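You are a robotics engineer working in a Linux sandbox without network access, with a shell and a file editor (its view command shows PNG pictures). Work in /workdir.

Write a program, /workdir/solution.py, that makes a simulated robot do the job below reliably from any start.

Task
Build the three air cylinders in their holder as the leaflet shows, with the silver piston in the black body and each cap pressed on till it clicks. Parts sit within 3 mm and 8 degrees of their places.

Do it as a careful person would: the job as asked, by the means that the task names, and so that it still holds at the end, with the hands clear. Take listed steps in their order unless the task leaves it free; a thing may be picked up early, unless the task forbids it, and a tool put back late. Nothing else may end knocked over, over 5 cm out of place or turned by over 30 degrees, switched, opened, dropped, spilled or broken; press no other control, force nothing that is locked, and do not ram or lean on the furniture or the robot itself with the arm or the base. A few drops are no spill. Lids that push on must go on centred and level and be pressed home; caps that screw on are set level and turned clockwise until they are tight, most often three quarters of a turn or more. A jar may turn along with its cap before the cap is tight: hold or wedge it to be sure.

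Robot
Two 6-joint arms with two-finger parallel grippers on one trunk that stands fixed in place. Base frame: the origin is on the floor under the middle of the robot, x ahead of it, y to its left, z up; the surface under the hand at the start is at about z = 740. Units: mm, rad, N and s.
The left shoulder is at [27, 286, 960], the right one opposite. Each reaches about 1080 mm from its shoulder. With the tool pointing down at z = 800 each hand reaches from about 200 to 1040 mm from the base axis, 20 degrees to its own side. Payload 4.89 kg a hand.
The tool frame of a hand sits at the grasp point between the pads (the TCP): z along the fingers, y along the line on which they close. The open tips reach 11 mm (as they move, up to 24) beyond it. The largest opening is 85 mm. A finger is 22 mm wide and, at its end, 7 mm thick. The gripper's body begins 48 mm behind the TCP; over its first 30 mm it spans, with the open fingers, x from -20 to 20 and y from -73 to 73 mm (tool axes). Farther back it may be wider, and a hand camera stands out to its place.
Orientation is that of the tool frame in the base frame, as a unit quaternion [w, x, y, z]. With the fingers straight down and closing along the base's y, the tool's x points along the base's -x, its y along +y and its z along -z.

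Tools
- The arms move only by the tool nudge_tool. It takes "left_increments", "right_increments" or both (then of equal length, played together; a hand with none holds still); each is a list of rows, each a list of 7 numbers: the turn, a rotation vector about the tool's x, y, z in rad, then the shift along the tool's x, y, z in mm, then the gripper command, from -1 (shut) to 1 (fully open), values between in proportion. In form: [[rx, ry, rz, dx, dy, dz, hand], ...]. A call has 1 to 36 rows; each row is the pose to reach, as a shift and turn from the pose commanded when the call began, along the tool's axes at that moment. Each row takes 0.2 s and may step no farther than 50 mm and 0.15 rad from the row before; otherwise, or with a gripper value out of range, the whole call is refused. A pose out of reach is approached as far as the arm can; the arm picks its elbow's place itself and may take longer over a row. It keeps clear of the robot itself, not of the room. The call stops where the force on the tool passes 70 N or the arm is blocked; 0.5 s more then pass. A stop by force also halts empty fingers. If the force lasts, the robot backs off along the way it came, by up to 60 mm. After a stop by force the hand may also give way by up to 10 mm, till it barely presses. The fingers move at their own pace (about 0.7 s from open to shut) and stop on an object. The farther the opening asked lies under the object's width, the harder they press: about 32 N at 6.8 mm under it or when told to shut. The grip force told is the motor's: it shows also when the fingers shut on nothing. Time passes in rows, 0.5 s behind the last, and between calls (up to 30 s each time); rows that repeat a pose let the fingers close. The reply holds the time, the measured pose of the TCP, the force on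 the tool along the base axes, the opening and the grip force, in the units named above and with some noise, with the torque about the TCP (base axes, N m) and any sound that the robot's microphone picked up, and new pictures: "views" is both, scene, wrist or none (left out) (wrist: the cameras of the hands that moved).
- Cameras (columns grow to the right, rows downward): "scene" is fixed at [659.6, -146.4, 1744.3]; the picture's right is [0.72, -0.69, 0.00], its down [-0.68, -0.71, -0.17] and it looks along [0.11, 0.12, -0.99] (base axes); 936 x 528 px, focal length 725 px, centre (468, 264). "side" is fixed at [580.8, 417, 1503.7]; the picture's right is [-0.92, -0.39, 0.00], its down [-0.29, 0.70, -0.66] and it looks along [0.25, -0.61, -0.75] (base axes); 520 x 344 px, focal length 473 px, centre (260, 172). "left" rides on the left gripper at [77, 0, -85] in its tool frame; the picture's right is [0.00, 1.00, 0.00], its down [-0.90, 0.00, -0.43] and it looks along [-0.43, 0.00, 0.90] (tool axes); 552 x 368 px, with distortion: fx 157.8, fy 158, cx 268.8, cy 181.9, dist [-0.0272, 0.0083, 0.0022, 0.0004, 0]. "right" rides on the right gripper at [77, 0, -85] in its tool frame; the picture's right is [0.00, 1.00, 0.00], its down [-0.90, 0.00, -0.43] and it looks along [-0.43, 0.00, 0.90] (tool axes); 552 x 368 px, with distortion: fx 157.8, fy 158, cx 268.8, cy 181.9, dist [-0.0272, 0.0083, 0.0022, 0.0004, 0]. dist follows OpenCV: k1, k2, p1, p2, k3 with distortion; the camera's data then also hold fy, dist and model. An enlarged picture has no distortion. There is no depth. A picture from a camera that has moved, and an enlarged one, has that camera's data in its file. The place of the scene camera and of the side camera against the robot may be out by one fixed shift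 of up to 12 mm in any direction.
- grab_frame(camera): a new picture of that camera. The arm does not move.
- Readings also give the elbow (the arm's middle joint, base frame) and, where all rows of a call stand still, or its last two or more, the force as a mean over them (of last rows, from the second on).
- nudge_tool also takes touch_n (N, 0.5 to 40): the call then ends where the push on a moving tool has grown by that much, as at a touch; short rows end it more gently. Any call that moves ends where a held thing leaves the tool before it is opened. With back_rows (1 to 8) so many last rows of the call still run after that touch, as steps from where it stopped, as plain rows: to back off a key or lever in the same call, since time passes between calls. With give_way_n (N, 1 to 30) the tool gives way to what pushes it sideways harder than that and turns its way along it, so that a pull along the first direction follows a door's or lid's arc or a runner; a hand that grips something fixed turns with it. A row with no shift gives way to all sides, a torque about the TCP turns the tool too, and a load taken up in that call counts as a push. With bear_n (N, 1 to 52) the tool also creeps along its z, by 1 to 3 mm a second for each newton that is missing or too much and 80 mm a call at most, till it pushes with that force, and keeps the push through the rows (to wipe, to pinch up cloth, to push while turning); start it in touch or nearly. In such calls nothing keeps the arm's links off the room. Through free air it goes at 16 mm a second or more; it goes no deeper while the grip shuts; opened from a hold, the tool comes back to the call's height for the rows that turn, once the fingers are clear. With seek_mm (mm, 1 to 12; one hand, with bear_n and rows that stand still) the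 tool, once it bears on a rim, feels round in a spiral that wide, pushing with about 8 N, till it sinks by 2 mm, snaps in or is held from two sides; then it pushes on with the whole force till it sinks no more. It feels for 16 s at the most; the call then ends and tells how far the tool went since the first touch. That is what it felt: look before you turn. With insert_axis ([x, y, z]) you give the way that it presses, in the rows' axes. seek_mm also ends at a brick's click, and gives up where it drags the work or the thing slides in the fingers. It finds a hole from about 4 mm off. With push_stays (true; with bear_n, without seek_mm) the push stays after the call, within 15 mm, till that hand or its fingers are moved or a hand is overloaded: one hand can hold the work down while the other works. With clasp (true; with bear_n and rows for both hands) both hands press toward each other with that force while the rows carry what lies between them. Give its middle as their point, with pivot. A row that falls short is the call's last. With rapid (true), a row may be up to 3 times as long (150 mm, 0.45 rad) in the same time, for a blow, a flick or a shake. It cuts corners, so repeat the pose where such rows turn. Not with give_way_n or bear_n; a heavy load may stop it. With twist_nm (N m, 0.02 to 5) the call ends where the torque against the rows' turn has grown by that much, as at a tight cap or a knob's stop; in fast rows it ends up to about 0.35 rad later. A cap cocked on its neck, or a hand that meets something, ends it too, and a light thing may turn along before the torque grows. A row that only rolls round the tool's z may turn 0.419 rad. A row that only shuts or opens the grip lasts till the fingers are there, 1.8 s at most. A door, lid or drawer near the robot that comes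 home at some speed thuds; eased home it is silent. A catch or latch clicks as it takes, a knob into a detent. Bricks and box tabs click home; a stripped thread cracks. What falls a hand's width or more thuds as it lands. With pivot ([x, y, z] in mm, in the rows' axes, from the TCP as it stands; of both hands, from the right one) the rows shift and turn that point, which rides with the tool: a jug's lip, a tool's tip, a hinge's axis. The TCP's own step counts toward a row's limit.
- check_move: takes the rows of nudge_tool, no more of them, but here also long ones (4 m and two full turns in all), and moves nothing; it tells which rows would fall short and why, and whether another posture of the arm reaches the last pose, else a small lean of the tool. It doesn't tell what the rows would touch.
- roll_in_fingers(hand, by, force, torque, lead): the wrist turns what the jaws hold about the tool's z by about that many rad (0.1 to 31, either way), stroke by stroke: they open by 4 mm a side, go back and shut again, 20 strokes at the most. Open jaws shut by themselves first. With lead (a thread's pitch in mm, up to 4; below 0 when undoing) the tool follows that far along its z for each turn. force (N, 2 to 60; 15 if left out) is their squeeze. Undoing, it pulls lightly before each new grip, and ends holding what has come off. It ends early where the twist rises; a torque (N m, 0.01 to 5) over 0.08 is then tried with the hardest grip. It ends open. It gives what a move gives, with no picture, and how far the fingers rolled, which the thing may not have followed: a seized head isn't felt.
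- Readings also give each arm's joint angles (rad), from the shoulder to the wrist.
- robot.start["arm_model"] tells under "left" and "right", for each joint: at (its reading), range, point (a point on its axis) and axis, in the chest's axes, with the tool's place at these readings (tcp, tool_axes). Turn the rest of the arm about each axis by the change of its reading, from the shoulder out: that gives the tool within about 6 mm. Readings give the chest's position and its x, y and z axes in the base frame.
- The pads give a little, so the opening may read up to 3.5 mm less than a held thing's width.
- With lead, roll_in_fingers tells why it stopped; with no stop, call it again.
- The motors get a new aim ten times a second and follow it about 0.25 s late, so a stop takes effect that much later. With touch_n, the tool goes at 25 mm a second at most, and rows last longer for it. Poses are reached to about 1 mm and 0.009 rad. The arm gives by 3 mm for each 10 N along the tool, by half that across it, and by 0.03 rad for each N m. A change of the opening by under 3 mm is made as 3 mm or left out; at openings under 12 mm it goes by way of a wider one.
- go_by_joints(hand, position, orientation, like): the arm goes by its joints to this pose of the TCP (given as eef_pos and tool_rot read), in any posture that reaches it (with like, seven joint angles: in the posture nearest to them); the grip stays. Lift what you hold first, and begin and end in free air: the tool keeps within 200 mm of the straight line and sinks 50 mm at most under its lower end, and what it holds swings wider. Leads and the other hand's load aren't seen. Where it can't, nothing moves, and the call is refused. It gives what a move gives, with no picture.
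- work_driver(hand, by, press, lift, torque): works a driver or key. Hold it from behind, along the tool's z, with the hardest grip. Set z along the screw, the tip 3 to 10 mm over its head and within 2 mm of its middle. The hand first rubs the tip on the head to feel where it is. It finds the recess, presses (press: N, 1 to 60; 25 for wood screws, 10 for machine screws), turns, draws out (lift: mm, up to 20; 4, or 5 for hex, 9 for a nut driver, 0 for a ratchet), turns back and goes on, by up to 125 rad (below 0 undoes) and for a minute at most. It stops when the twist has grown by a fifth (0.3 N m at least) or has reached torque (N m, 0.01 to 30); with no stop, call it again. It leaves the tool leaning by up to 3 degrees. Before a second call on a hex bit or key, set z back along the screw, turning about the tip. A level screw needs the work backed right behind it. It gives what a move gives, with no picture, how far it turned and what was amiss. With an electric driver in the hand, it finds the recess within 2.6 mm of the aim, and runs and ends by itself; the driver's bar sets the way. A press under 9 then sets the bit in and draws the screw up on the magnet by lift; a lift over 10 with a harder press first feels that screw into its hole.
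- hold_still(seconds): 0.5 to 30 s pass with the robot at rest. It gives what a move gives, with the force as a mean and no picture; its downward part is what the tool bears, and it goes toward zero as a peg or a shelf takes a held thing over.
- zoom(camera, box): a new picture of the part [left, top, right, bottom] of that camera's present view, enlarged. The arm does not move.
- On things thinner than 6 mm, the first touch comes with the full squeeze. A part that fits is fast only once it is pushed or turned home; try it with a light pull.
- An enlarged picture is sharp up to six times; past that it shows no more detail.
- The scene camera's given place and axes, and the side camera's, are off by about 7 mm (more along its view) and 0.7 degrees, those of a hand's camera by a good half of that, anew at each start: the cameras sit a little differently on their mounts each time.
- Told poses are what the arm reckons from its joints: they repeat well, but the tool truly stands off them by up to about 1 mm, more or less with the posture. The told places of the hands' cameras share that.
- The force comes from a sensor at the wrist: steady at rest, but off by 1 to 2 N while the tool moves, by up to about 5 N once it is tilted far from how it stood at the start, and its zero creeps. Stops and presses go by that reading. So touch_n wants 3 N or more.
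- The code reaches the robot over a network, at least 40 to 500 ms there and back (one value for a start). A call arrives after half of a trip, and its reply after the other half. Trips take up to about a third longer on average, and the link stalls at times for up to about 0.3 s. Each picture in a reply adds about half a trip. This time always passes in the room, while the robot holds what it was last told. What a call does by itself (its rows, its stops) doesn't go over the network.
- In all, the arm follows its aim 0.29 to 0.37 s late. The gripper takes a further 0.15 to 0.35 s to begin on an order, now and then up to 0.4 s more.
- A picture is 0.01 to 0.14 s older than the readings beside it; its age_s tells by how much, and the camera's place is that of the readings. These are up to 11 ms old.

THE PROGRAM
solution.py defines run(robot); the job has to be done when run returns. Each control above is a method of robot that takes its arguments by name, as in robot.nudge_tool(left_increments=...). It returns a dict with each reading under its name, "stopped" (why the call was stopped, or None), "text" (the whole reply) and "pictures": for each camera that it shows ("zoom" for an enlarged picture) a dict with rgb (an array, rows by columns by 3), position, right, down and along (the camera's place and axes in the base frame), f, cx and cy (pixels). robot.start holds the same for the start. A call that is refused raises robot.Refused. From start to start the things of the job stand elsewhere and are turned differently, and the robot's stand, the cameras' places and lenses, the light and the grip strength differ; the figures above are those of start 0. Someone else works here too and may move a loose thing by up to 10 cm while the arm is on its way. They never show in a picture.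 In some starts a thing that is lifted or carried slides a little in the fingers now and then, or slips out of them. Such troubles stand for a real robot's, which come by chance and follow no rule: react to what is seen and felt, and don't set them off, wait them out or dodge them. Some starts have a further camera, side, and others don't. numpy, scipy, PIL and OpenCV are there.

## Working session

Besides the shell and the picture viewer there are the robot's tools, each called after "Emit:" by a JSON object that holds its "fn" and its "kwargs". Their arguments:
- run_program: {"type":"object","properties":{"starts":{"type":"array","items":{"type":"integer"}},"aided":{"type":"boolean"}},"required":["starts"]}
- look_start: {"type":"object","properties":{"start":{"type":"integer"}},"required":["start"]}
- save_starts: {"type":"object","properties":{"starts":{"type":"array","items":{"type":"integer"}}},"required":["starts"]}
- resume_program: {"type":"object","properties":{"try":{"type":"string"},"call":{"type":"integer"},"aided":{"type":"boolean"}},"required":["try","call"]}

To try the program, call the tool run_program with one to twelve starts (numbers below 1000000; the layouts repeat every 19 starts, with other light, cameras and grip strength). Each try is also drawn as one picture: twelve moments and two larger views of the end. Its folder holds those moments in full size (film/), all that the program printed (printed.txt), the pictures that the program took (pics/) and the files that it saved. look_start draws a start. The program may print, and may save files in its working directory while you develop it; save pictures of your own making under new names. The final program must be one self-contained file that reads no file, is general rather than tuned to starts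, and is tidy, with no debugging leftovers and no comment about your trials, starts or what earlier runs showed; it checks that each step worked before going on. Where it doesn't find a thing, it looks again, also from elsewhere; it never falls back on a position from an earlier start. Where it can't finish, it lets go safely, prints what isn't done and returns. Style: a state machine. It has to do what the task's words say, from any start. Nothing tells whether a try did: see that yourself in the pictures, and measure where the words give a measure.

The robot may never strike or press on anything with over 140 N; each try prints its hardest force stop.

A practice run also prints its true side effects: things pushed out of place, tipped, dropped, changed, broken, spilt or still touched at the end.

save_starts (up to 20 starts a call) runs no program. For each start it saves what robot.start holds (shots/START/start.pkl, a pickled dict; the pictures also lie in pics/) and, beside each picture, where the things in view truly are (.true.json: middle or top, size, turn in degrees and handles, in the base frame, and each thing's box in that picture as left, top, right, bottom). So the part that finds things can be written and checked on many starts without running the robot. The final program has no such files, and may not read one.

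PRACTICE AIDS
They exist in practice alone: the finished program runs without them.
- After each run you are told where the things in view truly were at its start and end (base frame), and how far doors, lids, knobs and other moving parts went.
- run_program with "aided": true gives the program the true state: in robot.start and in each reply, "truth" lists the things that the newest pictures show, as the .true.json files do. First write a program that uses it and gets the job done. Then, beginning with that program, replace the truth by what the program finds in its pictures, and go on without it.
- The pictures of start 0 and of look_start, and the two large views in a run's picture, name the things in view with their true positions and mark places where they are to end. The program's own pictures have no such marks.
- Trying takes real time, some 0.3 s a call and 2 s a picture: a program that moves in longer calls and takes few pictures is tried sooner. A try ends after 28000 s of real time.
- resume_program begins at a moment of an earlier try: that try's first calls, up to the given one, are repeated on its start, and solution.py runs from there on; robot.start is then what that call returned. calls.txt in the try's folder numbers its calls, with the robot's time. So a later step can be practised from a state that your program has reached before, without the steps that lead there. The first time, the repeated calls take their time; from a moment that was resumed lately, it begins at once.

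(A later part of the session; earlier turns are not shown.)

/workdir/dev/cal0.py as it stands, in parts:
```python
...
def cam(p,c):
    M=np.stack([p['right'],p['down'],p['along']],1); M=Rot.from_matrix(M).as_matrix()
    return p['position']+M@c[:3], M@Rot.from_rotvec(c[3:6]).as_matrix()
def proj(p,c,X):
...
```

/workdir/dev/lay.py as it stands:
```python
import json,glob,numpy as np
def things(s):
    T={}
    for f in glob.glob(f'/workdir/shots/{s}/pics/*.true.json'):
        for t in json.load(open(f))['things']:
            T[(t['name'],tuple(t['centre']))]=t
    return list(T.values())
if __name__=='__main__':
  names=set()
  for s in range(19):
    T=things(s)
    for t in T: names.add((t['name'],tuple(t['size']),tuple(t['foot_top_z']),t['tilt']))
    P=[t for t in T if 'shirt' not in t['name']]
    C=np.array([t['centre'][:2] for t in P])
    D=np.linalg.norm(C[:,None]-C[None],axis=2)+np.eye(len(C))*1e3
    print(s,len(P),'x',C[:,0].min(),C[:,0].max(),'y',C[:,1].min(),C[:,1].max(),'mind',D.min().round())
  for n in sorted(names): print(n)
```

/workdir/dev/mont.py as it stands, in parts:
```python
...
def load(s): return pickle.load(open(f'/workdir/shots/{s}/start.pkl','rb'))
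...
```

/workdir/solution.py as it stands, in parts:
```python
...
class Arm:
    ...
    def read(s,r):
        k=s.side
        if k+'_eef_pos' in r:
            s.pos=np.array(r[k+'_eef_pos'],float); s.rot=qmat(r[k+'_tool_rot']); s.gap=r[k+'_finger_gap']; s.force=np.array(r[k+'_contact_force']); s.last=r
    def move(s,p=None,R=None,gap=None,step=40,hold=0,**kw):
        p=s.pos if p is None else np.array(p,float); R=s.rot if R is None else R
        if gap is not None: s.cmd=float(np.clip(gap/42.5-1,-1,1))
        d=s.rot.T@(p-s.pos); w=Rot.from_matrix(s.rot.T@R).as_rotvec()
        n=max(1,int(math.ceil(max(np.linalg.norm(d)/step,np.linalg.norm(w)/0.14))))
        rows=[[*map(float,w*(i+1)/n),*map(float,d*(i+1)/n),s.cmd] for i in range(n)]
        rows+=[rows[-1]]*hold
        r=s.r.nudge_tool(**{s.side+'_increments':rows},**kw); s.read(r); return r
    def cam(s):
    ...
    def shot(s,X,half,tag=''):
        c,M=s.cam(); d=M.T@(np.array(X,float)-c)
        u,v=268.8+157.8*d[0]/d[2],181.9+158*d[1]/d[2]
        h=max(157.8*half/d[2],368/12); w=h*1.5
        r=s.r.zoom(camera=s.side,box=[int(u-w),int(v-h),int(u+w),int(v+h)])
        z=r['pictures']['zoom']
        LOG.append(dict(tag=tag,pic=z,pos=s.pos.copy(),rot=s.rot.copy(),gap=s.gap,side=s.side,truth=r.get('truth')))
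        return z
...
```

```bash
cd /workdir; cat > dev/core1.py <<'E'
import math, pickle, time
import cv2
import numpy as np
from scipy import ndimage
from scipy.optimize import least_squares
from scipy.spatial.transform import Rotation
np.set_printoptions(suppress=True,precision=2,linewidth=200)
UP = np.array([0., 0., 1.])
TABLE_Z=740.
RING_Z=756.
def unit(v):
    v=np.asarray(v,float); return v/np.linalg.norm(v,axis=-1,keepdims=True)
def turn(v): return Rotation.from_rotvec(v).as_matrix()
def tool_axes(yaw,lean=0.):
    return turn(UP*yaw)@turn([0,-lean,0])@np.diag([-1.,1.,-1.])
def tip_reach(gap):
    return float(np.interp(gap,[0,8,14,20,30,40,50,60,85],[24.3,24.5,24.4,24.2,23.5,22.5,21.0,18.9,11.2]))
class View:
    def __init__(s,pic,fix=np.zeros(6)):
        s.pic=pic; s.rgb=pic['rgb']; s.f=pic['f']; s.c=np.array([pic['cx'],pic['cy']])
        s.told_axes=Rotation.from_matrix(np.stack([pic['right'],pic['down'],pic['along']],1)).as_matrix()
        s.told_pos=np.array(pic['position'],float); s.correct(fix)
    def correct(s,fix):
        s.pos=s.told_pos+s.told_axes@fix[:3]; s.axes=s.told_axes@turn(fix[3:])
    def project(s,X):
        d=(X-s.pos)@s.axes
        return d[...,:2]/np.maximum(d[...,2:],1e-3)*s.f+s.c
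    def flat(s,z,lo,hi,mm):
        xs=np.arange(lo[0],hi[0],mm); ys=np.arange(lo[1],hi[1],mm)
        X=np.stack(np.broadcast_arrays(xs[:,None],ys[None],z),-1).astype(float)
        uv=s.project(X).astype(np.float32)
        return X,cv2.remap(s.rgb,uv[...,0],uv[...,1],cv2.INTER_LINEAR,borderMode=cv2.BORDER_REPLICATE)
def find_holder(view,lo,hi,mm,angles):
    X,im=view.flat(RING_Z,lo,hi,mm)
    g=np.log(im[...,0].astype(np.float32)+10)
    n=int(34/mm); r=mm*np.hypot(*np.mgrid[-n:n+1,-n:n+1])
    def m(a,b): k=((r>=a)&(r<b)).astype(np.float32); return cv2.filter2D(g,-1,k/k.sum())
    s=m(21.5,26.5)-np.maximum(m(0,18),m(29,33))
    best=(-9,)
    for a in angles:
        d=70/mm*np.array([np.cos(a),-np.sin(a)])
        sh=lambda d:cv2.warpAffine(s,np.float32([[1,0,d[0]],[0,1,d[1]]]),s.shape[::-1])
        t=s+sh(d)+sh(-d); i,j=np.unravel_index(t.argmax(),t.shape)
        if t[i,j]>best[0]: best=(t[i,j],X[i,j,0],X[i,j,1],a)
    return best
th=np.linspace(0,2*np.pi,72,endpoint=False); U=np.stack([np.cos(th),np.sin(th),0*th],1)
def seats(h,z=0): return np.array([[h[0]-k*70*np.sin(h[2]),h[1]+k*70*np.cos(h[2]),z] for k in (1,0,-1)])
def ring_pts(h):
    out=[];nn=[]
    for c in seats(h,h[3]):
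        out+=[c+U*20.58-0.8*UP,c+U*26.98]; nn+=[U,-U]
    return np.vstack(out),np.vstack(nn)
def edges(v,X,N,span):
    g=cv2.GaussianBlur(v.rgb[...,0].astype(np.float32),(0,0),0.8)
    a=v.project(X); t=unit(v.project(X+0.1*np.cross(N,UP))-a)
    n=np.stack([t[:,1],-t[:,0]],1); b=v.project(X+0.1*N)-a; n*=np.sign((n*b).sum(1))[:,None]
    s=np.arange(-span,span+.01,.5)
    q=a[:,None]+s[None,:,None]*n[:,None]
    val=ndimage.map_coordinates(g,[q[...,1],q[...,0]],order=1,cval=np.nan)
    d=np.nan_to_num(np.gradient(val,axis=1))
    i=np.clip(d.argmax(1),1,len(s)-2); r=np.arange(len(X))
    y0,y1,y2=d[r,i-1],d[r,i],d[r,i+1]
    off=s[i]+.5*np.clip(.5*(y0-y2)/(y0-2*y1+y2-1e-9),-1,1)
    ok=(y1>4)&np.isfinite(val).all(1)
    return a+off[:,None]*n,n,ok
LOG=[]
class Arm:
    def __init__(s,robot,side):
        s.robot=robot; s.side=side; s.cmd=1.0; s.read(robot.start); s.fix=np.zeros(6)
        s.sign=1 if side=='left' else -1; s.base=np.array([60.,420.*s.sign,960.])
    def read(s,r):
        k=s.side; q=r[k+'_tool_rot']
        s.pos=np.array(r[k+'_eef_pos'],float); s.rot=Rotation.from_quat([*q[1:],q[0]]).as_matrix(); s.gap=r[k+'_finger_gap']; s.force=np.array(r.get(k+'_mean force',r[k+'_contact_force'])); s.last=r
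    def bearing(s,p): return math.atan2(p[1]-s.base[1],p[0]-s.base[0])
    def stretch(s,p,R):
        w=p-242*R[:,2]-s.base; lat=-134*s.sign
        a=math.atan2(w[1],w[0])-math.asin(lat/np.hypot(*w[:2])); n=np.array([-math.sin(a),math.cos(a),0])
        return np.linalg.norm(w-lat*n-100*unit(np.cross(R[:,2],n)))
    def path(s,poses,gap=None,step=40,hold=0,**kw):
        if gap is not None: s.cmd=float(np.clip(gap/42.5-1,-1,1))
        rows=[]; last=np.zeros(6)
        for p,R in poses:
            x=np.r_[Rotation.from_matrix(s.rot.T@R).as_rotvec(),s.rot.T@(p-s.pos)]
            d=x-last; n=max(1,math.ceil(max(np.linalg.norm(d[3:])/step,np.linalg.norm(d[:3])/0.14)))
            rows+=[[*map(float,last+d*(i+1)/n),s.cmd] for i in range(n)]; last=x
        rows+=[rows[-1]]*hold
        r=s.robot.nudge_tool(**{s.side+'_increments':rows},**kw); s.read(r); return r
    def move(s,p=None,R=None,**kw):
        return s.path([(s.pos if p is None else np.array(p,float),s.rot if R is None else R)],**kw)
    def shot(s,X,half,tag='',**info):
        c=s.pos+s.rot@[77,0,-85]; M=s.rot@np.array([[0,-.9026,-.4305],[1,0,0],[0,-.4305,.9026]])
        d=M.T@(np.array(X,float)-c)
        u,v=268.8+157.8*d[0]/d[2],181.9+158*d[1]/d[2]
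        h=max(157.8*half/d[2],31); w=h*1.5
        r=s.robot.zoom(camera=s.side,box=[int(max(0,u-w)),int(max(0,v-h)),int(min(552,u+w)),int(min(368,v+h))])
        z=r['pictures']['zoom']
        LOG.append(dict(tag=tag,pic=z,pos=s.pos.copy(),rot=s.rot.copy(),gap=s.gap,side=s.side,truth=r.get('truth'),fix=s.fix.copy(),X=np.array(X),**info))
        return View(z,s.fix)
    def say(s,t=''):
        r=s.last; extra=[l for l in r['text'].split('\n') if not l.startswith(('left_','right_','chest','time','left j','right j'))]
        print(f"{r['time']:6.1f} {t:12s}",s.pos,'gap',s.gap,'grip',r[s.side+'_grip_force'],'F',s.force,extra)
def dump(): pickle.dump(LOG,open('log.pkl','wb'))
def calibrate(a,h):
    C=np.array([h[0],h[1],RING_Z]); b=a.bearing(C); views=[]
    for dy,up in ((-1.0,80),(-0.4,130),(0.3,70),(1.0,90)):
        yaw=b+dy; R=tool_axes(yaw); p=C+45*np.array([math.cos(yaw),math.sin(yaw),0])+up*UP
        while a.stretch(p,R)>803: p-=3*np.array([math.cos(b),math.sin(b),0])
        a.move(p,R,hold=1,gap=85); views.append(a.shot(C,85,'cal'))
    E=[]
    for v in views:
        sc,x,y,an=find_holder(v,C[:2]-[80,150],C[:2]+[80,150],1.,h[2]+np.radians([-2,-1,0,1,2]))
        hh=np.array([x,y,an,RING_Z])
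        for span in (8,5,3):
            e,n,ok=edges(v,*ring_pts(hh),span)
            hh=least_squares(lambda q:((v.project(ring_pts(q)[0])-e)*n).sum(1)[ok],hh,loss='cauchy',f_scale=span/6,x_scale=[1,1,.01,1]).x
        E.append((e,n,ok)); print('  view',round(sc,2),hh,ok.sum())
    def res(x):
        out=[x[:3]/40,x[3:6]/.08]
        X=ring_pts([*x[6:9],RING_Z])[0]
        for v,(e,n,ok) in zip(views,E):
            v.correct(x[:6]); out.append(((v.project(X)-e)*n).sum(1)[ok])
        return np.concatenate(out)
    x=np.r_[np.zeros(6),hh[:3]]
    for fs in (5,.5): x=least_squares(res,x,loss='soft_l1' if fs>1 else 'cauchy',f_scale=fs,x_scale='jac').x
    a.fix=x[:6]; a.holder=x[6:]
    print(a.side,'fix',x[:3],x[3:6]*1000,'holder',x[6:8],x[8]*1000,'res',np.median(abs(res(x))))
E
cat > dev/e2.py <<'E'
KINDS={'body':dict(w=40,open=56,low=13,h=25,seat=749),'piston':dict(w=10,open=28,low=26,h=40,seat=752),'spring':dict(w=14,open=30,low=6,h=16,seat=768),'cap':dict(w=40,open=56,low=6.5,h=15,seat=768)}
def truth(robot):
    return [t for t in robot.grab_frame(camera='scene')['truth'] if 'shirt' not in t['name']]
def tcp_for(foot,k,R,lean):
    # lowest finger corner is k['low'] over the foot
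    g=np.array([0,0,tip_reach(k['w'])-6]); drop=6*math.cos(lean)+11*math.sin(lean)
    return foot+UP*(k['low']+drop)-R@g
def clearance(xy,yaw,k,others,h):
    u=np.array([-math.sin(yaw),math.cos(yaw)]); v=np.array([math.cos(yaw),math.sin(yaw)])
    P=np.array([xy+sg*u*a+v*b for sg in(-1,1) for a in (k['w']/2+3,k['open']/2,k['open']/2+12) for b in(-11,0,11)])
    c=min([np.linalg.norm(P-o['centre'][:2],axis=1).min()-o['size'][0]/2 for o in others]+[20])
    d=np.abs(P-h[:2])-[36,112]
    return min(c,np.linalg.norm(np.maximum(d,0),axis=1).min())
def run(robot):
    try: main(robot)
    finally: dump()
def main(robot):
    t0=time.time()
    arms={k:Arm(robot,k) for k in('left','right')}
    def park(a): a.path([(np.r_[a.pos[:2],max(a.pos[2],900)],a.rot),(np.array([400,330*a.sign,980]),tool_axes(0))],step=48)
    for a in arms.values(): park(a); a.say('park')
    r=robot.grab_frame(camera='scene'); sv=View(r['pictures']['scene']); LOG.append(dict(tag='scene',pic=sv.pic,truth=r['truth']))
    T=[t for t in r['truth'] if 'shirt' not in t['name'] and 'leaf' not in t['name']]
    sc,*h=find_holder(sv,(560,-600),(1100,400),2.,np.radians(np.arange(-30,31,2))); print('holder',sc,h,len(T))
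    for u in (0,468):
        for v in (0,264):
            r=robot.zoom(camera='scene',box=[u,v,u+468,v+264]); LOG.append(dict(tag='scenez',pic=r['pictures']['zoom'],truth=r.get('truth')))
    for a in arms.values():
        calibrate(a,h)
        if a.side=='left': park(a)
    a=arms['right']; S=seats(a.holder); R=tool_axes(0)
    a.move(S[2]+UP*800,R,gap=8,hold=2); a.move(S[2]+UP*765,R,step=2,touch_n=4); a.say('floor')
    P=S[2]+UP*820
    a.move(P,R,hold=1)
    def err(): return a.pos-P,Rotation.from_matrix(a.rot@R.T).as_rotvec()*1000
    for i in range(3): a.read(robot.hold_still(seconds=0.5)); print('still',*err())
    for i in range(5): a.move(P,R,hold=1); print('corr',*err())
    for i in range(4): P=P+[0.3,0,0]; a.move(a.pos+[0.3,0,0]); print('rel',*err())
    for i in range(4): P=P-[0,0,5]; a.move(a.pos-[0,0,5]); print('down',*err())
    print('wall',time.time()-t0)
    jobs=[('body','red cyl',0),('body','black cyl',1),('body','silver cyl',2),('piston','black pis',0),('piston','silver pis',1),('piston','black pis',2)]+[('spring','return',i) for i in range(3)]+[('cap','blue',i) for i in range(3)]
    cur=a
    for kind,name,si in jobs:
        k=KINDS[kind]; best=None
        for t in T:
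            if not t['name'].startswith(name): continue
            foot=np.r_[t['centre'][:2],740.]; others=[o for o in T if o is not t]
            for a in arms.values():
                seat=seats(a.holder,k['seat'])[si]
                for lean in np.radians(np.arange(0,33,3)):
                    Rs=tool_axes(a.bearing(seat),lean)
                    if a.stretch(tcp_for(seat+45*UP,k,Rs,lean),Rs)>806: continue
                    for dy in np.radians(np.arange(-90,91,10)):
                        yaw=a.bearing(foot)+dy; Rp=tool_axes(yaw,lean)
                        if a.stretch(tcp_for(foot+50*UP,k,Rp,lean),Rp)>806: continue
                        c=np.degrees(lean)+abs(dy)*2+3*max(0,8-clearance(foot[:2],yaw,k,others,a.holder))+(a is not cur)
                        if best is None or c<best[0]: best=(c,t,a,lean,Rp,Rs,foot,seat)
        if best is None: print('NO PLAN',name); continue
        c,t,a,lean,Rp,Rs,foot,seat=best; T=[o for o in T if o is not t]
        print('==',name,si,a.side,'lean',round(np.degrees(lean)),'cost',round(c,1),foot,seat,'wall',round(time.time()-t0))
        info=dict(kind=kind,name=t['name'],si=si,lean=lean,foot=foot,seat=seat)
        if a is not cur: park(cur); cur=a
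        g=tcp_for(foot,k,Rp,lean); hi=lambda p:np.r_[p[:2],max(p[2],850)]
        fwd=-Rp[:,0]*[1,1,0]; top=hi(g)+fwd*70
        while a.stretch(top,Rp)>808 and np.linalg.norm(top-hi(g))>5: top-=4*fwd
        a.path([(hi(a.pos),a.rot),(top,Rp)],gap=k['open'],hold=1); a.shot(foot+UP*k['h']/2,35,'top',**info)
        pre=g+UP*(k['h']-k['low']+10)
        a.path([(hi(g),Rp),(pre,Rp)],hold=1); a.shot(foot+UP*k['h']/2,30,'pre',**info)
        a.move(g,Rp,step=5,touch_n=5); a.say('at grasp')
        a.move(gap=k['w']-8); a.say('closed'); off=a.rot.T@(foot-a.pos)
        a.move(hi(g),Rp,step=25); a.say('lifted'); a.shot(a.pos+a.rot@off+UP*k['h']/2,30,'held',off=off,**info)
        goal=seat-Rs@off; above={'body':15,'piston':28,'spring':28,'cap':30}[kind]
        a.path([(hi(goal),Rs),(goal+UP*above,Rs)],step=30,hold=1)
        a.move(goal+UP*above,Rs,hold=1); print('   err',a.pos-goal-UP*above); a.shot(seat+UP*(above+5),35,'over',off=off,**info)
        a.move(goal-UP*6,Rs,step=2,touch_n=4); a.say('touch'); print('   foot',a.pos+a.rot@off-seat)
        if kind=='cap':
            a.move(hold=8,bear_n=28,insert_axis=list(map(float,a.rot.T@-UP))); a.say('press'); print('   foot',a.pos+a.rot@off-seat)
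        a.shot(seat+UP*10,35,'in',off=off,**info)
        a.move(gap=k['open']); a.say('open')
        a.move(a.pos+UP*40,step=15); a.shot(seat+UP*10,35,'after',**info)
        print('   truth',[(o['name'],o['centre'],o['tilt'],o['foot_top_z']) for o in LOG[-1]['truth'] if np.linalg.norm(o['centre'][:2]-seat[:2])<25])
        dump()
    park(cur); print('wall',time.time()-t0)
E
cat dev/core1.py dev/e2.py > solution.py
cat > dev/mock0.py <<'E'
import sys,pickle,json,numpy as np
sys.path.insert(0,'/workdir'); import solution as S
from scipy.spatial.transform import Rotation as Rot
from lay import things
st=pickle.load(open('/workdir/shots/0/start.pkl','rb'))
L=[l for l in pickle.load(open('/workdir/runs/003_start0/log.pkl','rb')) if l['tag']=='cal']
class R:
    start=st; n=0
    def __init__(s): s.d={k:v for k,v in st.items()}; s.d['truth']=things(0)
    def nudge_tool(s,**kw):
        for k in('left','right'):
            rows=kw.get(k+'_increments')
            if rows:
                assert len(rows)<=36,len(rows)
                q=s.d[k+'_tool_rot']; M=Rot.from_quat([*q[1:],q[0]]); r=rows[-1]
                s.d[k+'_eef_pos']=list(s.d[k+'_eef_pos']+M.apply(r[3:6])); q=(M*Rot.from_rotvec(r[:3])).as_quat(); s.d[k+'_tool_rot']=[q[3],*q[:3]]
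        return dict(s.d)
    def hold_still(s,**k): return dict(s.d)
    def grab_frame(s,camera): return dict(s.d)
    def zoom(s,camera,box):
        s.n+=1; return dict(pictures={'zoom':L[[1,2,3,0][s.n%4]]['pic']},truth=s.d['truth'])
S.dump=lambda:0
S.run(R())
E
cd dev; time python3 mock0.py | grep -E "^==|fix|view|holder|NO|Err"
```

```text
holder 3.15839 [np.float64(834.0), np.float64(-150.0), np.float64(0.0)] 12
  view 2.26 [ 845.41 -154.85   -0.    752.  ] 406
  view 2.39 [ 841.38 -166.54   -0.    752.36] 426
  view 2.68 [ 846.71 -162.11    0.    752.28] 432
  view 2.28 [ 846.4  -162.01    0.    752.19] 422
left fix [ 2.73 -4.03 -6.48] [ 2.81 -1.84 14.7 ] holder [ 839.59 -159.62] -16.210410724874844 res 0.20600346446457635
  view 2.26 [ 845.41 -154.85   -0.    752.  ] 406
  view 2.39 [ 841.38 -166.54   -0.    752.36] 426
  view 2.68 [ 846.71 -162.11    0.    752.28] 432
  view 2.28 [ 846.4  -162.01    0.    752.19] 422
right fix [ 2.73 -4.03 -6.48] [ 2.81 -1.84 14.7 ] holder [ 839.59 -159.62] -16.210410724874844 res 0.20600346446457635
== red cyl 0 left lean 6 cost 7.0 [851. 107. 740.] [840.72 -89.63 749.  ] wall 0
== black cyl 1 right lean 3 cost 4.0 [862.  34. 740.] [ 839.59 -159.62  749.  ] wall 1
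== silver cyl 2 right lean 0 cost 0.0 [ 913. -159.  740.] [ 838.45 -229.62  749.  ] wall 1
== black pis 0 right lean 0 cost 0.0 [ 670. -145.  740.] [840.72 -89.63 752.  ] wall 1
== silver pis 1 right lean 0 cost 0.0 [ 647. -187.  740.] [ 839.59 -159.62  752.  ] wall 1
== black pis 2 left lean 27 cost 28.0 [968. 110. 740.] [ 838.45 -229.62  752.  ] wall 1
== return 0 right lean 0 cost 1.0 [671. -85. 740.] [840.72 -89.63 768.  ] wall 1
== return 1 right lean 0 cost 0.0 [ 871. -445.  740.] [ 839.59 -159.62  768.  ] wall 1
== return 2 right lean 0 cost 0.0 [ 728. -143.  740.] [ 838.45 -229.62  768.  ] wall 1
== blue 0 right lean 0 cost 0.0 [ 726. -288.  740.] [840.72 -89.63 768.  ] wall 1
== blue 1 right lean 0 cost 0.7 [ 780. -115.  740.] [ 839.59 -159.62  768.  ] wall 1
== blue 2 right lean 12 cost 12.0 [932. -40. 740.] [ 838.45 -229.62  768.  ] wall 1
real	0m2.096s
user	0m2.228s
sys	0m0.138s
```

```bash
cd /workdir; python3 - <<'E'
s=open('dev/core1.py').read()
s=s.replace("for dy,up in ((-1.0,80),(-0.4,130),(0.3,70),(1.0,90)):","for dy,up,lat in ((-1.1,80,0),(-0.3,70,55),(-0.1,150,0),(0.2,70,-55),(1.1,80,0)):")
s=s.replace("+up*UP\n","+up*UP+lat*R[:,1]\n")
open('dev/core1.py','w').write(s)
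E
cat dev/core1.py dev/e2.py > solution.py; cd dev; python3 mock0.py | tail -2
```

```text
   truth []
wall 1.4221069812774658
```

Emit:
{"fn": "run_program", "kwargs": {"starts": [0,1,5], "aided": true}}

```text
start 0: the program ran to its end; ended at 331 s after 247 calls; force stops 0; side effects: none; picture: runs/004_start0/film.png
truly, at the start (base frame, mm): red cylinder body middle [851.0, 107.0, 752.0], turned -11.0 degrees; black piston middle [968.0, 110.0, 760.0], turned -115.0 degrees; return spring middle [671.0, -85.0, 748.0], turned 172.0 degrees; black cylinder body middle [862.0, 34.0, 752.0], turned 92.0 degrees; silver piston middle [647.0, -187.0, 760.0], turned 137.0 degrees; return spring middle [871.0, -445.0, 748.0], turned 61.0 degrees; silver cylinder body middle [913.0, -159.0, 752.0], turned 136.0 degrees; black piston middle [670.0, -145.0, 760.0], turned 53.0 degrees; return spring middle [728.0, -143.0, 748.0], turned 128.0 degrees; blue cylinder cap middle [932.0, -40.0, 747.0], turned 69.0 degrees; blue cylinder cap middle [726.0, -288.0, 747.0], turned 116.0 degrees; blue cylinder cap middle [780.0, -115.0, 747.0], turned 106.0 degrees; folded teal t-shirt middle [796.0, 399.0, 792.0], turned -90.0 degrees; folded teal t-shirt middle [804.0, 399.0, 771.0], turned -89.0 degrees
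truly, at the end (base frame, mm): red cylinder body middle [841.0, -90.0, 762.0], turned -22.0 degrees; black piston middle [838.0, -231.0, 774.0], turned -136.0 degrees; return spring middle [840.0, -91.0, 768.0], turned 167.0 degrees; black cylinder body middle [841.0, -160.0, 762.0], turned 82.0 degrees; silver piston middle [841.0, -161.0, 774.0], turned 135.0 degrees; return spring middle [841.0, -161.0, 768.0], turned 92.0 degrees; silver cylinder body middle [839.0, -230.0, 762.0], turned 133.0 degrees; black piston middle [841.0, -90.0, 774.0], turned 53.0 degrees; return spring middle [847.0, -229.0, 795.0], turned 108.0 degrees; blue cylinder cap middle [844.0, -230.0, 807.0], turned 59.0 degrees; blue cylinder cap middle [841.0, -90.0, 779.0], turned 128.0 degrees; blue cylinder cap middle [841.0, -160.0, 779.0], turned 123.0 degrees; folded teal t-shirt middle [796.0, 399.0, 792.0], turned -90.0 degrees
] []
   truth [('red cylinder body', [841.0, -90.0, 762.0], 0, [750.0, 775.0]), ('return spring', [840.0, -91.0, 768.0], 0, [760.0, 776.0]), ('black piston', [841.0, -90.0, 774.0], 0, [754.0, 794.0]), ('blue cylinder cap', [841.0, -90.0, 779.0], 0, [771.0, 786.0])]
== blue 1 right lean 0 cost 0.7 [ 780. -115.  740.] [ 839.71 -159.41  768.  ] wall 636
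 288.6 at grasp     [ 780.1 -114.7  768.5] gap 55.9 grip 0.2 F [-0.5 -0.3  0. ] []
 290.7 closed       [ 779.7 -114.7  768.9] gap 38.7 grip 28.0 F [ 0.    0.08 -0.11] []
 292.3 lifted       [ 779.8 -115.1  850. ] gap 38.7 grip 28.1 F [ 0.1  0.3 -0.6] []
   err [ 0.2  -0.42  0.5 ]
 299.5 touch        [ 839.4 -159.4  800.8] gap 38.7 grip 28.0 F [0.2 0.4 0.7] ["stopped in row 17 (right hand): the force on the tool changed by as much as was asked; the commanded pose now lies on the row's line, as far along as the tool got"]
   foot [ 0.   -0.22  3.9 ]
 302.0 press        [ 840.5 -158.9  798.1] gap 38.7 grip 28.4 F [-4.   -1.57 22.21] ['heard: snap']
   foot [1.33 0.32 1.2 ]
 304.3 open         [ 840.5 -159.   798.4] gap 55.9 grip 0.0 F [-0.35  0.11 -0.14] []
   truth [('black cylinder body', [841.0, -160.0, 762.0], 0, [750.0, 775.0]), ('silver piston', [841.0, -161.0, 774.0], 0, [754.0, 794.0]), ('return spring', [841.0, -161.0, 768.0], 0, [760.0, 776.0]), ('blue cylinder cap', [841.0, -160.0, 779.0], 0, [771.0, 786.0])]
== blue 2 right lean 12 cost 12.0 [932. -40. 740.] [ 839.74 -229.41  768.  ] wall 672
 311.5 at grasp     [929.3 -41.6 771.7] gap 55.9 grip 0.0 F [0.1 0.3 0.2] []
 313.0 closed       [929.3 -41.6 770.5] gap 38.5 grip 27.5 F [-0.07  0.35 -0.28] []
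 314.5 lifted       [928.5 -41.2 850. ] gap 38.5 grip 28.2 F [ 0.4  0.6 -0.8] []
   err [0.54 0.03 1.41]
 320.1 touch        [ 836.8 -230.5  828.3] gap 38.7 grip 28.3 F [1.4 0.1 3.1] ["stopped in row 4 (right hand): the force on the tool changed by as much as was asked; the commanded pose now lies on the row's line, as far along as the tool got"]
   foot [-0.09 -0.07 29.79]
 322.7 press        [ 837.9 -230.6  819.8] gap 38.5 grip 28.4 F [ 2.05  0.   20.26] []
   foot [ 1.3  -0.07 21.32]
 325.0 open         [ 837.9 -230.8  820.7] gap 55.9 grip 0.0 F [0.59 0.45 0.42] []
   truth [('black piston', [838.0, -231.0, 774.0], 0, [754.0, 794.0]), ('silver cylinder body', [839.0, -230.0, 762.0], 0, [750.0, 775.0]), ('return spring', [847.0, -229.0, 795.0], 56, [783.0, 807.0]), ('blue cylinder cap', [844.0, -230.0, 807.0], 16, [792.0, 822.0])]
wall 709.104231595993

start 1: the program ran to its end; ended at 403 s after 249 calls; force stops 0; side effects: none; picture: runs/004_start1/film.png
truly, at the start (base frame, mm): red cylinder body middle [684.0, -90.0, 752.0], turned -11.0 degrees; black piston middle [709.0, 100.0, 760.0], turned 23.0 degrees; return spring middle [760.0, 202.0, 748.0], turned 125.0 degrees; black cylinder body middle [868.0, 229.0, 752.0], turned -58.0 degrees; silver piston middle [638.0, 172.0, 760.0], turned 142.0 degrees; return spring middle [743.0, -67.0, 748.0], turned 151.0 degrees; silver cylinder body middle [907.0, -91.0, 752.0], turned -131.0 degrees; black piston middle [680.0, 47.0, 760.0], turned -123.0 degrees; return spring middle [874.0, -184.0, 748.0], turned -8.0 degrees; blue cylinder cap middle [895.0, 41.0, 747.0], turned 18.0 degrees; blue cylinder cap middle [822.0, -281.0, 747.0], turned 163.0 degrees; blue cylinder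 cap middle [827.0, -199.0, 747.0], turned 85.0 degrees; folded teal t-shirt middle [796.0, 549.0, 792.0], turned -90.0 degrees; folded teal t-shirt middle [804.0, 549.0, 771.0], turned -89.0 degrees
truly, at the end (base frame, mm): red cylinder body middle [841.0, 60.0, 762.0], turned 5.0 degrees; black piston middle [840.0, 60.0, 774.0], turned 26.0 degrees; return spring middle [840.0, 61.0, 768.0], turned 121.0 degrees; black cylinder body middle [841.0, -10.0, 762.0], turned -72.0 degrees; silver piston middle [841.0, -10.0, 774.0], turned 139.0 degrees; return spring middle [840.0, -10.0, 768.0], turned 152.0 degrees; silver cylinder body middle [841.0, -80.0, 762.0], turned -122.0 degrees; black piston middle [841.0, -81.0, 774.0], turned -139.0 degrees; return spring middle [841.0, -82.0, 768.0], turned -7.0 degrees; blue cylinder cap middle [841.0, -80.0, 779.0], turned 37.0 degrees; blue cylinder cap middle [841.0, 60.0, 779.0], turned -175.0 degrees; blue cylinder cap middle [841.0, -10.0, 779.0], turned 101.0 degrees
 56.4 grip 0.1 F [0.54 0.6  0.71] []
   truth [('red cylinder body', [841.0, 60.0, 762.0], 0, [750.0, 775.0]), ('black piston', [840.0, 60.0, 774.0], 0, [754.0, 794.0]), ('return spring', [840.0, 61.0, 768.0], 0, [760.0, 776.0]), ('blue cylinder cap', [841.0, 60.0, 779.0], 0, [771.0, 786.0])]
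== blue 1 right lean 0 cost 0.0 [ 827. -199.  740.] [840.18 -10.38 768.  ] wall 655
 353.5 at grasp     [ 827.1 -198.8  769.3] gap 56.4 grip 0.1 F [0.5 0.3 0.1] []
 355.1 closed       [ 827.  -198.8  769.2] gap 39.6 grip 16.6 F [0.36 0.47 0.31] []
 356.8 lifted       [ 826.6 -198.8  849.3] gap 39.6 grip 16.1 F [ 1.1  0.8 -0.4] []
   err [ 0.16 -0.41  0.4 ]
 365.6 touch        [840.7 -10.4 801.5] gap 39.6 grip 16.6 F [0.8 0.4 1.4] ["stopped in row 16 (right hand): the force on the tool changed by as much as was asked; the commanded pose now lies on the row's line, as far along as the tool got"]
   foot [ 0.54 -0.16  4.3 ]
 368.4 press        [841.7 -10.  796.1] gap 39.2 grip 16.1 F [-2.5  -1.34 20.42] ['heard: snap']
   foot [ 1.71  0.29 -1.1 ]
 371.2 open         [841.6 -10.1 796.2] gap 56.4 grip 0.0 F [0.86 0.31 0.72] []
   truth [('black cylinder body', [841.0, -10.0, 762.0], 0, [750.0, 775.0]), ('silver piston', [841.0, -10.0, 774.0], 0, [754.0, 794.0]), ('return spring', [840.0, -10.0, 768.0], 0, [760.0, 776.0]), ('blue cylinder cap', [841.0, -10.0, 779.0], 0, [771.0, 786.0])]
== blue 2 right lean 12 cost 15.9 [895.  41. 740.] [840.16 -80.38 768.  ] wall 693
 379.7 at grasp     [891.7  41.1 770.8] gap 56.4 grip 0.1 F [0.6 0.6 0.7] []
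 381.2 closed       [891.7  41.1 770.8] gap 39.2 grip 16.4 F [0.5  0.8  0.82] []
 382.9 lifted       [892.2  41.5 849.6] gap 39.2 grip 16.6 F [0.6 1.  0.1] []
   err [0.24 0.74 0.09]
 391.6 touch        [837.7 -81.8 803.4] gap 39.2 grip 16.4 F [0.8 0.5 1.3] ["stopped in row 17 (right hand): the force on the tool changed by as much as was asked; the commanded pose now lies on the row's line, as far along as the tool got"]
   foot [ 0.44 -0.14  4.59]
 395.0 press        [838.2 -81.7 786.8] gap 39.2 grip 23.4 F [-0.99  0.61 15.23] ['heard: snap']
   foot [  1.18   0.01 -11.99]
 397.4 open         [838.2 -81.8 786.9] gap 56.0 grip 0.1 F [0.71 0.89 0.97] []
   truth [('silver cylinder body', [841.0, -80.0, 762.0], 0, [750.0, 775.0]), ('black piston', [841.0, -81.0, 774.0], 0, [754.0, 794.0]), ('return spring', [841.0, -82.0, 768.0], 0, [760.0, 776.0]), ('blue cylinder cap', [841.0, -80.0, 779.0], 0, [771.0, 786.0])]
wall 749.3238201141357

start 5: the program ran to its end; ended at 368 s after 245 calls; force stops 0; side effects: none; picture: runs/004_start5/film.png
truly, at the start (base frame, mm): red cylinder body middle [763.0, -132.0, 752.0], turned 70.0 degrees; black piston middle [751.0, 92.0, 760.0], turned 32.0 degrees; return spring middle [791.0, 161.0, 748.0], turned 54.0 degrees; black cylinder body middle [810.0, 86.0, 752.0], turned -115.0 degrees; silver piston middle [892.0, 105.0, 760.0], turned 67.0 degrees; return spring middle [774.0, -290.0, 748.0], turned -99.0 degrees; silver cylinder body middle [910.0, -397.0, 752.0], turned -91.0 degrees; black piston middle [687.0, -378.0, 760.0], turned 41.0 degrees; return spring middle [781.0, -74.0, 748.0], turned -51.0 degrees; blue cylinder cap middle [668.0, -61.0, 747.0], turned 50.0 degrees;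 blue cylinder cap middle [1019.0, -484.0, 747.0], turned 56.0 degrees; blue cylinder cap middle [813.0, 8.0, 747.0], turned 106.0 degrees
truly, at the end (base frame, mm): red cylinder body middle [841.0, -90.0, 762.0], turned 68.0 degrees; black piston middle [840.0, -90.0, 774.0], turned 16.0 degrees; return spring middle [841.0, -232.0, 768.0], turned 11.0 degrees; black cylinder body middle [841.0, -160.0, 762.0], turned -131.0 degrees; silver piston middle [841.0, -159.0, 774.0], turned 50.0 degrees; return spring middle [840.0, -90.0, 768.0], turned -86.0 degrees; silver cylinder body middle [840.0, -231.0, 762.0], turned -85.0 degrees; black piston middle [840.0, -231.0, 774.0], turned 51.0 degrees; return spring middle [841.0, -160.0, 768.0], turned -37.0 degrees; blue cylinder cap middle [841.0, -90.0, 779.0], turned 38.0 degrees; blue cylinder cap middle [840.0, -231.0, 779.0], turned 73.0 degrees; blue cylinder cap middle [841.0, -160.0, 779.0], turned 94.0 degrees; folded teal t-shirt middle [796.0, 399.0, 792.0], turned -90.0 degrees
d cylinder body', [841.0, -90.0, 762.0], 0, [750.0, 775.0]), ('black piston', [840.0, -90.0, 774.0], 0, [754.0, 794.0]), ('return spring', [840.0, -90.0, 768.0], 0, [760.0, 776.0]), ('blue cylinder cap', [841.0, -90.0, 779.0], 0, [771.0, 786.0])]
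== blue 1 right lean 0 cost 0.0 [813.   8. 740.] [ 839.07 -159.93  768.  ] wall 604
 316.0 at grasp     [812.3   8.  768.9] gap 56.0 grip 0.1 F [ 0.4 -0.4  0.3] []
 318.4 closed       [812.8   8.  769.2] gap 38.7 grip 23.9 F [ 0.54 -0.49  0.31] []
 320.1 lifted       [812.9   8.  849.9] gap 38.7 grip 23.8 F [ 0.7 -0.6  0. ] []
   err [-0.12 -0.2   0.2 ]
 328.8 touch        [ 839.  -159.   801.5] gap 38.7 grip 24.2 F [0.5 0.4 1.7] ["stopped in row 16 (right hand): the force on the tool changed by as much as was asked; the commanded pose now lies on the row's line, as far along as the tool got"]
   foot [0.16 1.07 4.3 ]
 331.5 press        [ 840.4 -159.2  797.7] gap 38.7 grip 24.3 F [-3.86 -0.48 21.53] ['heard: snap']
   foot [1.74 0.84 0.5 ]
 334.4 open         [ 840.6 -159.4  798. ] gap 56.0 grip 0.0 F [-0.36  0.82  0.58] []
   truth [('black cylinder body', [841.0, -160.0, 762.0], 0, [750.0, 775.0]), ('silver piston', [841.0, -159.0, 774.0], 0, [754.0, 794.0]), ('return spring', [841.0, -160.0, 768.0], 0, [760.0, 776.0]), ('blue cylinder cap', [841.0, -160.0, 779.0], 0, [771.0, 786.0])]
== blue 2 right lean 12 cost 12.0 [1019. -484.  740.] [ 838.85 -229.93  768.  ] wall 647
 343.9 at grasp     [1015.7 -484.1  770.7] gap 56.0 grip 0.0 F [ 1.1  0.3 -0.2] []
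 346.0 closed       [1015.7 -484.1  770.8] gap 40.0 grip 30.9 F [ 1.2   0.14 -0.16] []
 347.7 lifted       [1016.  -483.6  849.7] gap 40.0 grip 30.8 F [ 0.7  0.1 -0.1] []
   err [-0.36  0.24  0.31]
 357.2 touch        [ 836.4 -231.7  803.3] gap 40.0 grip 30.6 F [-0.3 -0.2  1.6] ["stopped in row 16 (right hand): the force on the tool changed by as much as was asked; the commanded pose now lies on the row's line, as far along as the tool got"]
   foot [ 0.46 -0.45  4.49]
 359.9 press        [ 837.  -231.6  798.1] gap 40.0 grip 31.6 F [-2.82  0.2  21.01] ['heard: snap']
   foot [ 1.43 -0.3  -0.67]
 363.1 open         [ 837.  -231.6  798.2] gap 56.0 grip 0.1 F [0.25 0.53 0.61] []
   truth [('return spring', [841.0, -232.0, 768.0], 0, [760.0, 776.0]), ('silver cylinder body', [840.0, -231.0, 762.0], 0, [750.0, 775.0]), ('black piston', [840.0, -231.0, 774.0], 0, [754.0, 794.0]), ('blue cylinder cap', [840.0, -231.0, 779.0], 0, [771.0, 786.0])]
wall 690.5873999595642
```

```bash
cd /workdir; ls -la --time-style=full-iso runs/*/ | grep -E "runs|solution|printed|film$"
```

```text
runs/002_start0/:
drwxr-xr-x 2 agent agent   4096 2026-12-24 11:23:47.215845349 +0000 film
-rw-r--r-- 1 agent agent   4957 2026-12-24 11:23:05.203847236 +0000 printed.txt
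-rw-r--r-- 1 agent agent   1005 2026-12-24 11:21:28.184908849 +0000 solution.py
runs/003_start0/:
drwxr-xr-x 2 agent agent     4096 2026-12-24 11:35:14.995814462 +0000 film
-rw-r--r-- 1 agent agent     9674 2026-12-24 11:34:44.085096732 +0000 printed.txt
-rw-r--r-- 1 agent agent     2832 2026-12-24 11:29:59.860558915 +0000 solution.py
runs/004_start0/:
drwxr-xr-x 2 agent agent     4096 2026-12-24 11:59:40.643748641 +0000 film
-rw-r--r-- 1 agent agent    12872 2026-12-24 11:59:01.735750389 +0000 printed.txt
-rw-r--r-- 1 agent agent    12524 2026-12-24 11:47:11.334805732 +0000 solution.py
runs/004_start1/:
drwxr-xr-x 2 agent agent     4096 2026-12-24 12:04:05.787736734 +0000 film
-rw-r--r-- 1 agent agent    12681 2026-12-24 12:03:30.489402399 +0000 printed.txt
-rw-r--r-- 1 agent agent    12524 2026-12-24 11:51:00.250677549 +0000 solution.py
runs/004_start5/:
drwxr-xr-x 2 agent agent     4096 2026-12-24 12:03:07.479739353 +0000 film
-rw-r--r-- 1 agent agent    12839 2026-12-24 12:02:29.811741044 +0000 printed.txt
-rw-r--r-- 1 agent agent    12524 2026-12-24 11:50:58.239679093 +0000 solution.py
```

```bash
cd /workdir; sed -e 's/\["stopped in row \([0-9]*\).*changed by as much.*/TOUCH \1/' -e "s/ cylinder//g; s/\.0,/,/g; s/\.0\]/]/g" runs/004_start0/printed.txt | grep -v -E " (lifted|open) " | head -125 | cut -c1-200
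```

```text
   1.9 park         [400.  330.6 979.7] gap 85.3 grip 0.0 F [ 0.4 -0.2 -0.4] []
   4.1 park         [ 400.2 -330.5  979.7] gap 85.3 grip 0.0 F [ 0.4  0.3 -0.1] []
holder 3.1656055 [np.float64(834.0), np.float64(-150.0), np.float64(0.0)] 12
  view 2.38 [ 838.59 -163.33   -0.    758.27] 341
  view 2.48 [ 839.92 -161.91   -0.    759.6 ] 432
  view 2.86 [ 840.46 -162.59   -0.    759.63] 432
  view 2.37 [ 840.59 -161.6    -0.    759.23] 389
  view 2.88 [ 840.4  -159.45   -0.    758.95] 432
left fix [-1.09 -2.1   1.25] [ 6.01  4.15 -0.59] holder [ 838.75 -160.78] -3.979398682127725 res 0.19838685631416592
  view 2.61 [ 843.24 -165.91   -0.    751.9 ] 432
  view 2.59 [ 846.14 -161.3    -0.    752.93] 432
  view 2.92 [ 847.22 -160.36   -0.    752.06] 432
  view 2.45 [ 846.73 -157.95   -0.    751.46] 432
  view 2.39 [ 842.89 -152.68   -0.    751.76] 364
right fix [ 0.96 -3.79 -6.49] [3.79 7.31 0.09] holder [ 839.71 -159.41] 0.405045922927134 res 0.21318762497095983
  41.1 floor        [ 839.9 -229.5  774.4] gap 8.1 grip 0.0 F [-0.5  0.   0.7] TOUCH 15
still [0.36 0.01 0.1 ] [0. 0. 4.]
still [0.36 0.01 0.1 ] [0. 0. 4.]
still [0.36 0.01 0.1 ] [0. 0. 4.]
corr [0.36 0.01 0.1 ] [0. 0. 4.]
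corr [-1.14 -0.09  0.1 ] [ 0.  0. -6.]
corr [ 0.06  0.11 -0.5 ] [0. 0. 4.]
corr [ 0.06  0.11 -0.5 ] [ 0.  0. -6.]
corr [0.16 0.01 0.5 ] [0. 0. 4.]
rel [-0.14  0.01  0.5 ] [0. 0. 4.]
rel [ 0.16 -0.69  0.5 ] [0. 0. 4.]
rel [-0.14 -0.79  0.6 ] [0. 0. 4.]
rel [-0.44 -0.79  0.6 ] [0. 0. 4.]
down [-0.24 -0.39  0.1 ] [0. 0. 4.]
down [-0.04 -0.59  0.3 ] [0. 0. 4.]
down [-0.04 -0.49  0.6 ] [0. 0. 4.]
down [ 0.06 -0.29  0.9 ] [0. 0. 4.]
wall 168.85007762908936
== red cyl 0 left lean 6 cost 7.0 [851. 107. 740.] [839.03 -90.78 749.  ] wall 169
  71.2 at grasp     [849.5 108.3 776.5] gap 56.4 grip 0.1 F [-0.2  0.3  0.5] []
  73.1 closed       [849.5 108.4 776.6] gap 39.3 grip 31.0 F [-0.49  0.19  1.46] []
   err [ 0.16 -0.08 -0.01]
  81.3 touch        [838.2 -89.3 786.9] gap 39.3 grip 31.0 F [-0.1  0.1  1.6] TOUCH 10
   foot [ 0.1  -0.32  1.3 ]
   truth [('red body', [840, -89, 763], 0, [750, 775])]
== black cyl 1 right lean 3 cost 4.0 [862.  34. 740.] [ 839.71 -159.41  749.  ] wall 230
  97.1 at grasp     [861.   33.5 775.6] gap 55.9 grip 0.1 F [-0.1  0.1  0.1] []
  99.3 closed       [860.9  33.7 776.1] gap 39.5 grip 31.7 F [0.01 0.31 0.19] []
   err [ 0.31 -0.05  0.9 ]
 107.5 touch        [ 838.4 -159.5  786.2] gap 39.5 grip 30.9 F [-0.2  0.3  0.1] TOUCH 10
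   foot [-0.12 -0.12  1.1 ]
   truth [('black body', [840, -160, 763], 0, [750, 775])]
== silver cyl 2 right lean 0 cost 0.0 [ 913. -159.  740.] [ 839.74 -229.41  749.  ] wall 283
 116.0 at grasp     [ 913.8 -159.4  775.2] gap 55.9 grip 0.1 F [-0.2 -0.1  0.1] []
 118.1 closed       [ 913.8 -159.4  775.3] gap 39.5 grip 31.5 F [0.08 0.05 0.17] []
   err [ 0.28 -0.07 -0.9 ]
 124.9 touch        [ 841.  -230.   792.7] gap 39.5 grip 31.2 F [-0.5  0.7  0.2] TOUCH 6
   foot [ 0.43 -0.29  8.4 ]
   truth [('silver body', [839, -231, 763], 0, [750, 775])]
== black pis 0 right lean 0 cost 0.0 [ 670. -145.  740.] [839.69 -89.41 752.  ] wall 328
 133.6 at grasp     [ 670. -145.  791.] gap 28.1 grip 0.0 F [-0.1  0.2  0.2] []
 134.9 closed       [ 670.  -145.   791.1] gap 9.9 grip 21.9 F [-0.07  0.09  0.01] []
   err [ 1.11 -0.51  0.4 ]
 143.8 touch        [839.7 -89.  805. ] gap 9.9 grip 21.1 F [0.1 0.3 0.8] TOUCH 16
   foot [-0.01  0.51  1.9 ]
   truth [('red body', [840, -90, 762], 0, [750, 775]), ('black piston', [841, -90, 774], 0, [754, 794])]
== silver pis 1 right lean 0 cost 0.0 [ 647. -187.  740.] [ 839.71 -159.41  752.  ] wall 355
 152.8 at grasp     [ 647.8 -186.9  790.7] gap 28.1 grip 0.0 F [-0.4 -0.2  0.2] []
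 154.1 closed       [ 647.6 -186.9  790.6] gap 9.9 grip 22.1 F [0.07 0.03 0.07] []
   err [-0.53 -0.65  0.6 ]
 163.3 touch        [ 840.5 -159.5  804.7] gap 9.9 grip 21.8 F [-0.4  0.3  1.6] TOUCH 16
   foot [ 0.1  -0.27  2.1 ]
   truth [('black body', [840, -160, 762], 0, [750, 775]), ('silver piston', [840, -161, 774], 0, [754, 794])]
== black pis 2 left lean 27 cost 28.0 [968. 110. 740.] [ 838.47 -230.78  752.  ] wall 396
 179.3 at grasp     [960.4 112.6 793. ] gap 27.6 grip 0.1 F [-0.4  1.1  0.4] []
 180.8 closed       [960.4 112.6 792.9] gap 9.9 grip 24.2 F [-0.38  0.93  0.4 ] []
   err [ 0.59  0.31 -0.26]
 191.4 touch        [ 832.4 -226.   806.8] gap 9.9 grip 24.0 F [0.9 0.5 0.9] TOUCH 17
   foot [ 0.15 -0.71  1.94]
   truth [('black piston', [838, -230, 774], 0, [754, 794]), ('silver body', [839, -231, 762], 0, [750, 775])]
== return 0 right lean 0 cost 1.0 [671. -85. 740.] [839.69 -89.41 768.  ] wall 483
 207.3 at grasp     [670.7 -85.5 770.4] gap 30.7 grip 0.0 F [-0.2  0.1  0.1] []
 209.5 closed       [670.7 -85.5 770.5] gap 14.3 grip 26.2 F [-0.28 -0.07  0.74] []
   err [ 0.1  -0.13 -0.  ]
 218.6 touch        [839.4 -90.3 799.3] gap 14.3 grip 25.4 F [-0.3  0.1  0.5] TOUCH 16
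   foot [ 0.02 -0.49  0.8 ]
   truth [('red body', [841, -90, 762], 0, [750, 775]), ('return spring', [841, -91, 768], 0, [760, 776]), ('black piston', [841, -91, 774], 0, [754, 794])]
== return 1 right lean 0 cost 0.0 [ 871. -445.  740.] [ 839.71 -159.41  768.  ] wall 522
 228.6 at grasp     [ 871.  -445.1  770.3] gap 29.6 grip 0.0 F [0.  0.1 0. ] []
 230.2 closed       [ 871.  -445.2  770.3] gap 14.8 grip 26.8 F [ 0.15 -0.02 -0.01] []
   err [ 0.22  0.09 -0.7 ]
 240.3 touch        [ 839.9 -159.5  799.2] gap 14.8 grip 27.4 F [-0.1  0.   1.4] TOUCH 17
   foot [-0.03  0.12  0.9 ]
   truth [('black body', [840, -161, 762], 0, [750, 775]), ('silver piston', [840, -161, 774], 0, [754, 794]), ('return spring', [840, -161, 768], 0, [760, 776])]
== return 2 right lean 0 cost 0.0 [ 728. -143.  740.] [ 839.74 -229.41  768.  ] wall 574
 248.5 at grasp     [ 728.2 -143.   769.8] gap 29.6 grip 0.0 F [0.3 0.4 0.1] []
 250.1 closed       [ 728.2 -143.   769.9] gap 14.3 grip 25.5 F [0.32 0.17 0.03] []
   err [ 0.64  0.23 -0.7 ]
 256.6 touch        [ 840.8 -228.9  824. ] gap 14.3 grip 25.7 F [-0.1 -0.1  1.3] TOUCH 4
   foot [ 0.83  0.78 26.1 ]
   truth [('black piston', [839, -230, 774], 0, [754, 794]), ('silver body', [839, -231, 762], 0, [750, 775]), ('return spring', [844, -230, 797], 38, [784, 809])]
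== blue 0 right lean 0 cost 0.0 [ 726. -288.  740.] [839.69 -89.41 768.  ] wall 598
 265.7 at grasp     [ 726.2 -288.5  769. ] gap 56.4 grip 0.0 F [-0.2  0.4  0. ] []
 267.0 closed       [ 726.2 -288.4  769.3] gap 38.7 grip 28.0 F [-0.16  0.21  0.05] []
   err [ 0.09 -0.22 -0.  ]
 276.6 touch        [839.7 -89.1 801.7] gap 38.7 grip 27.6 F [ 0.1 -0.2  0.1] TOUCH 16
   foot [-0.05  0.77  4.4 ]
 279.2 press        [840.7 -88.8 796.9] gap 38.5 grip 28.8 F [-4.08 -0.82 20.98] ['heard: snap']
   foot [ 1.18  1.12 -0.4 ]
   truth [('red body', [841, -90, 762], 0, [750, 775]), ('return spring', [840, -91, 768], 0, [760, 776]), ('black piston', [841, -90, 774], 0, [754, 794]), ('blue cap', [841, -90, 779], 0, [771, 786]
== blue 1 right lean 0 cost 0.7 [ 780. -115.  740.] [ 839.71 -159.41  768.  ] wall 636
 288.6 at grasp     [ 780.1 -114.7  768.5] gap 55.9 grip 0.2 F [-0.5 -0.3  0. ] []
 290.7 closed       [ 779.7 -114.7  768.9] gap 38.7 grip 28.0 F [ 0.    0.08 -0.11] []
   err [ 0.2  -0.42  0.5 ]
 299.5 touch        [ 839.4 -159.4  800.8] gap 38.7 grip 28.0 F [0.2 0.4 0.7] TOUCH 17
   foot [ 0.   -0.22  3.9 ]
 302.0 press        [ 840.5 -158.9  798.1] gap 38.7 grip 28.4 F [-4.   -1.57 22.21] ['heard: snap']
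   foot [1.33 0.32 1.2 ]
   truth [('black body', [841, -160, 762], 0, [750, 775]), ('silver piston', [841, -161, 774], 0, [754, 794]), ('return spring', [841, -161, 768], 0, [760, 776]), ('blue cap', [841, -160, 779], 0, [77
== blue 2 right lean 12 cost 12.0 [932. -40. 740.] [ 839.74 -229.41  768.  ] wall 672
 311.5 at grasp     [929.3 -41.6 771.7] gap 55.9 grip 0.0 F [0.1 0.3 0.2] []
 313.0 closed       [929.3 -41.6 770.5] gap 38.5 grip 27.5 F [-0.07  0.35 -0.28] []
   err [0.54 0.03 1.41]
 320.1 touch        [ 836.8 -230.5  828.3] gap 38.7 grip 28.3 F [1.4 0.1 3.1] TOUCH 4
   foot [-0.09 -0.07 29.79]
 322.7 press        [ 837.9 -230.6  819.8] gap 38.5 grip 28.4 F [ 2.05  0.   20.26] []
   foot [ 1.3  -0.07 21.32]
   truth [('black piston', [838, -231, 774], 0, [754, 794]), ('silver body', [839, -230, 762], 0, [750, 775]), ('return spring', [847, -229, 795], 56, [783, 807]), ('blue cap', [844, -230, 807], 16, [
wall 709.104231595993
```

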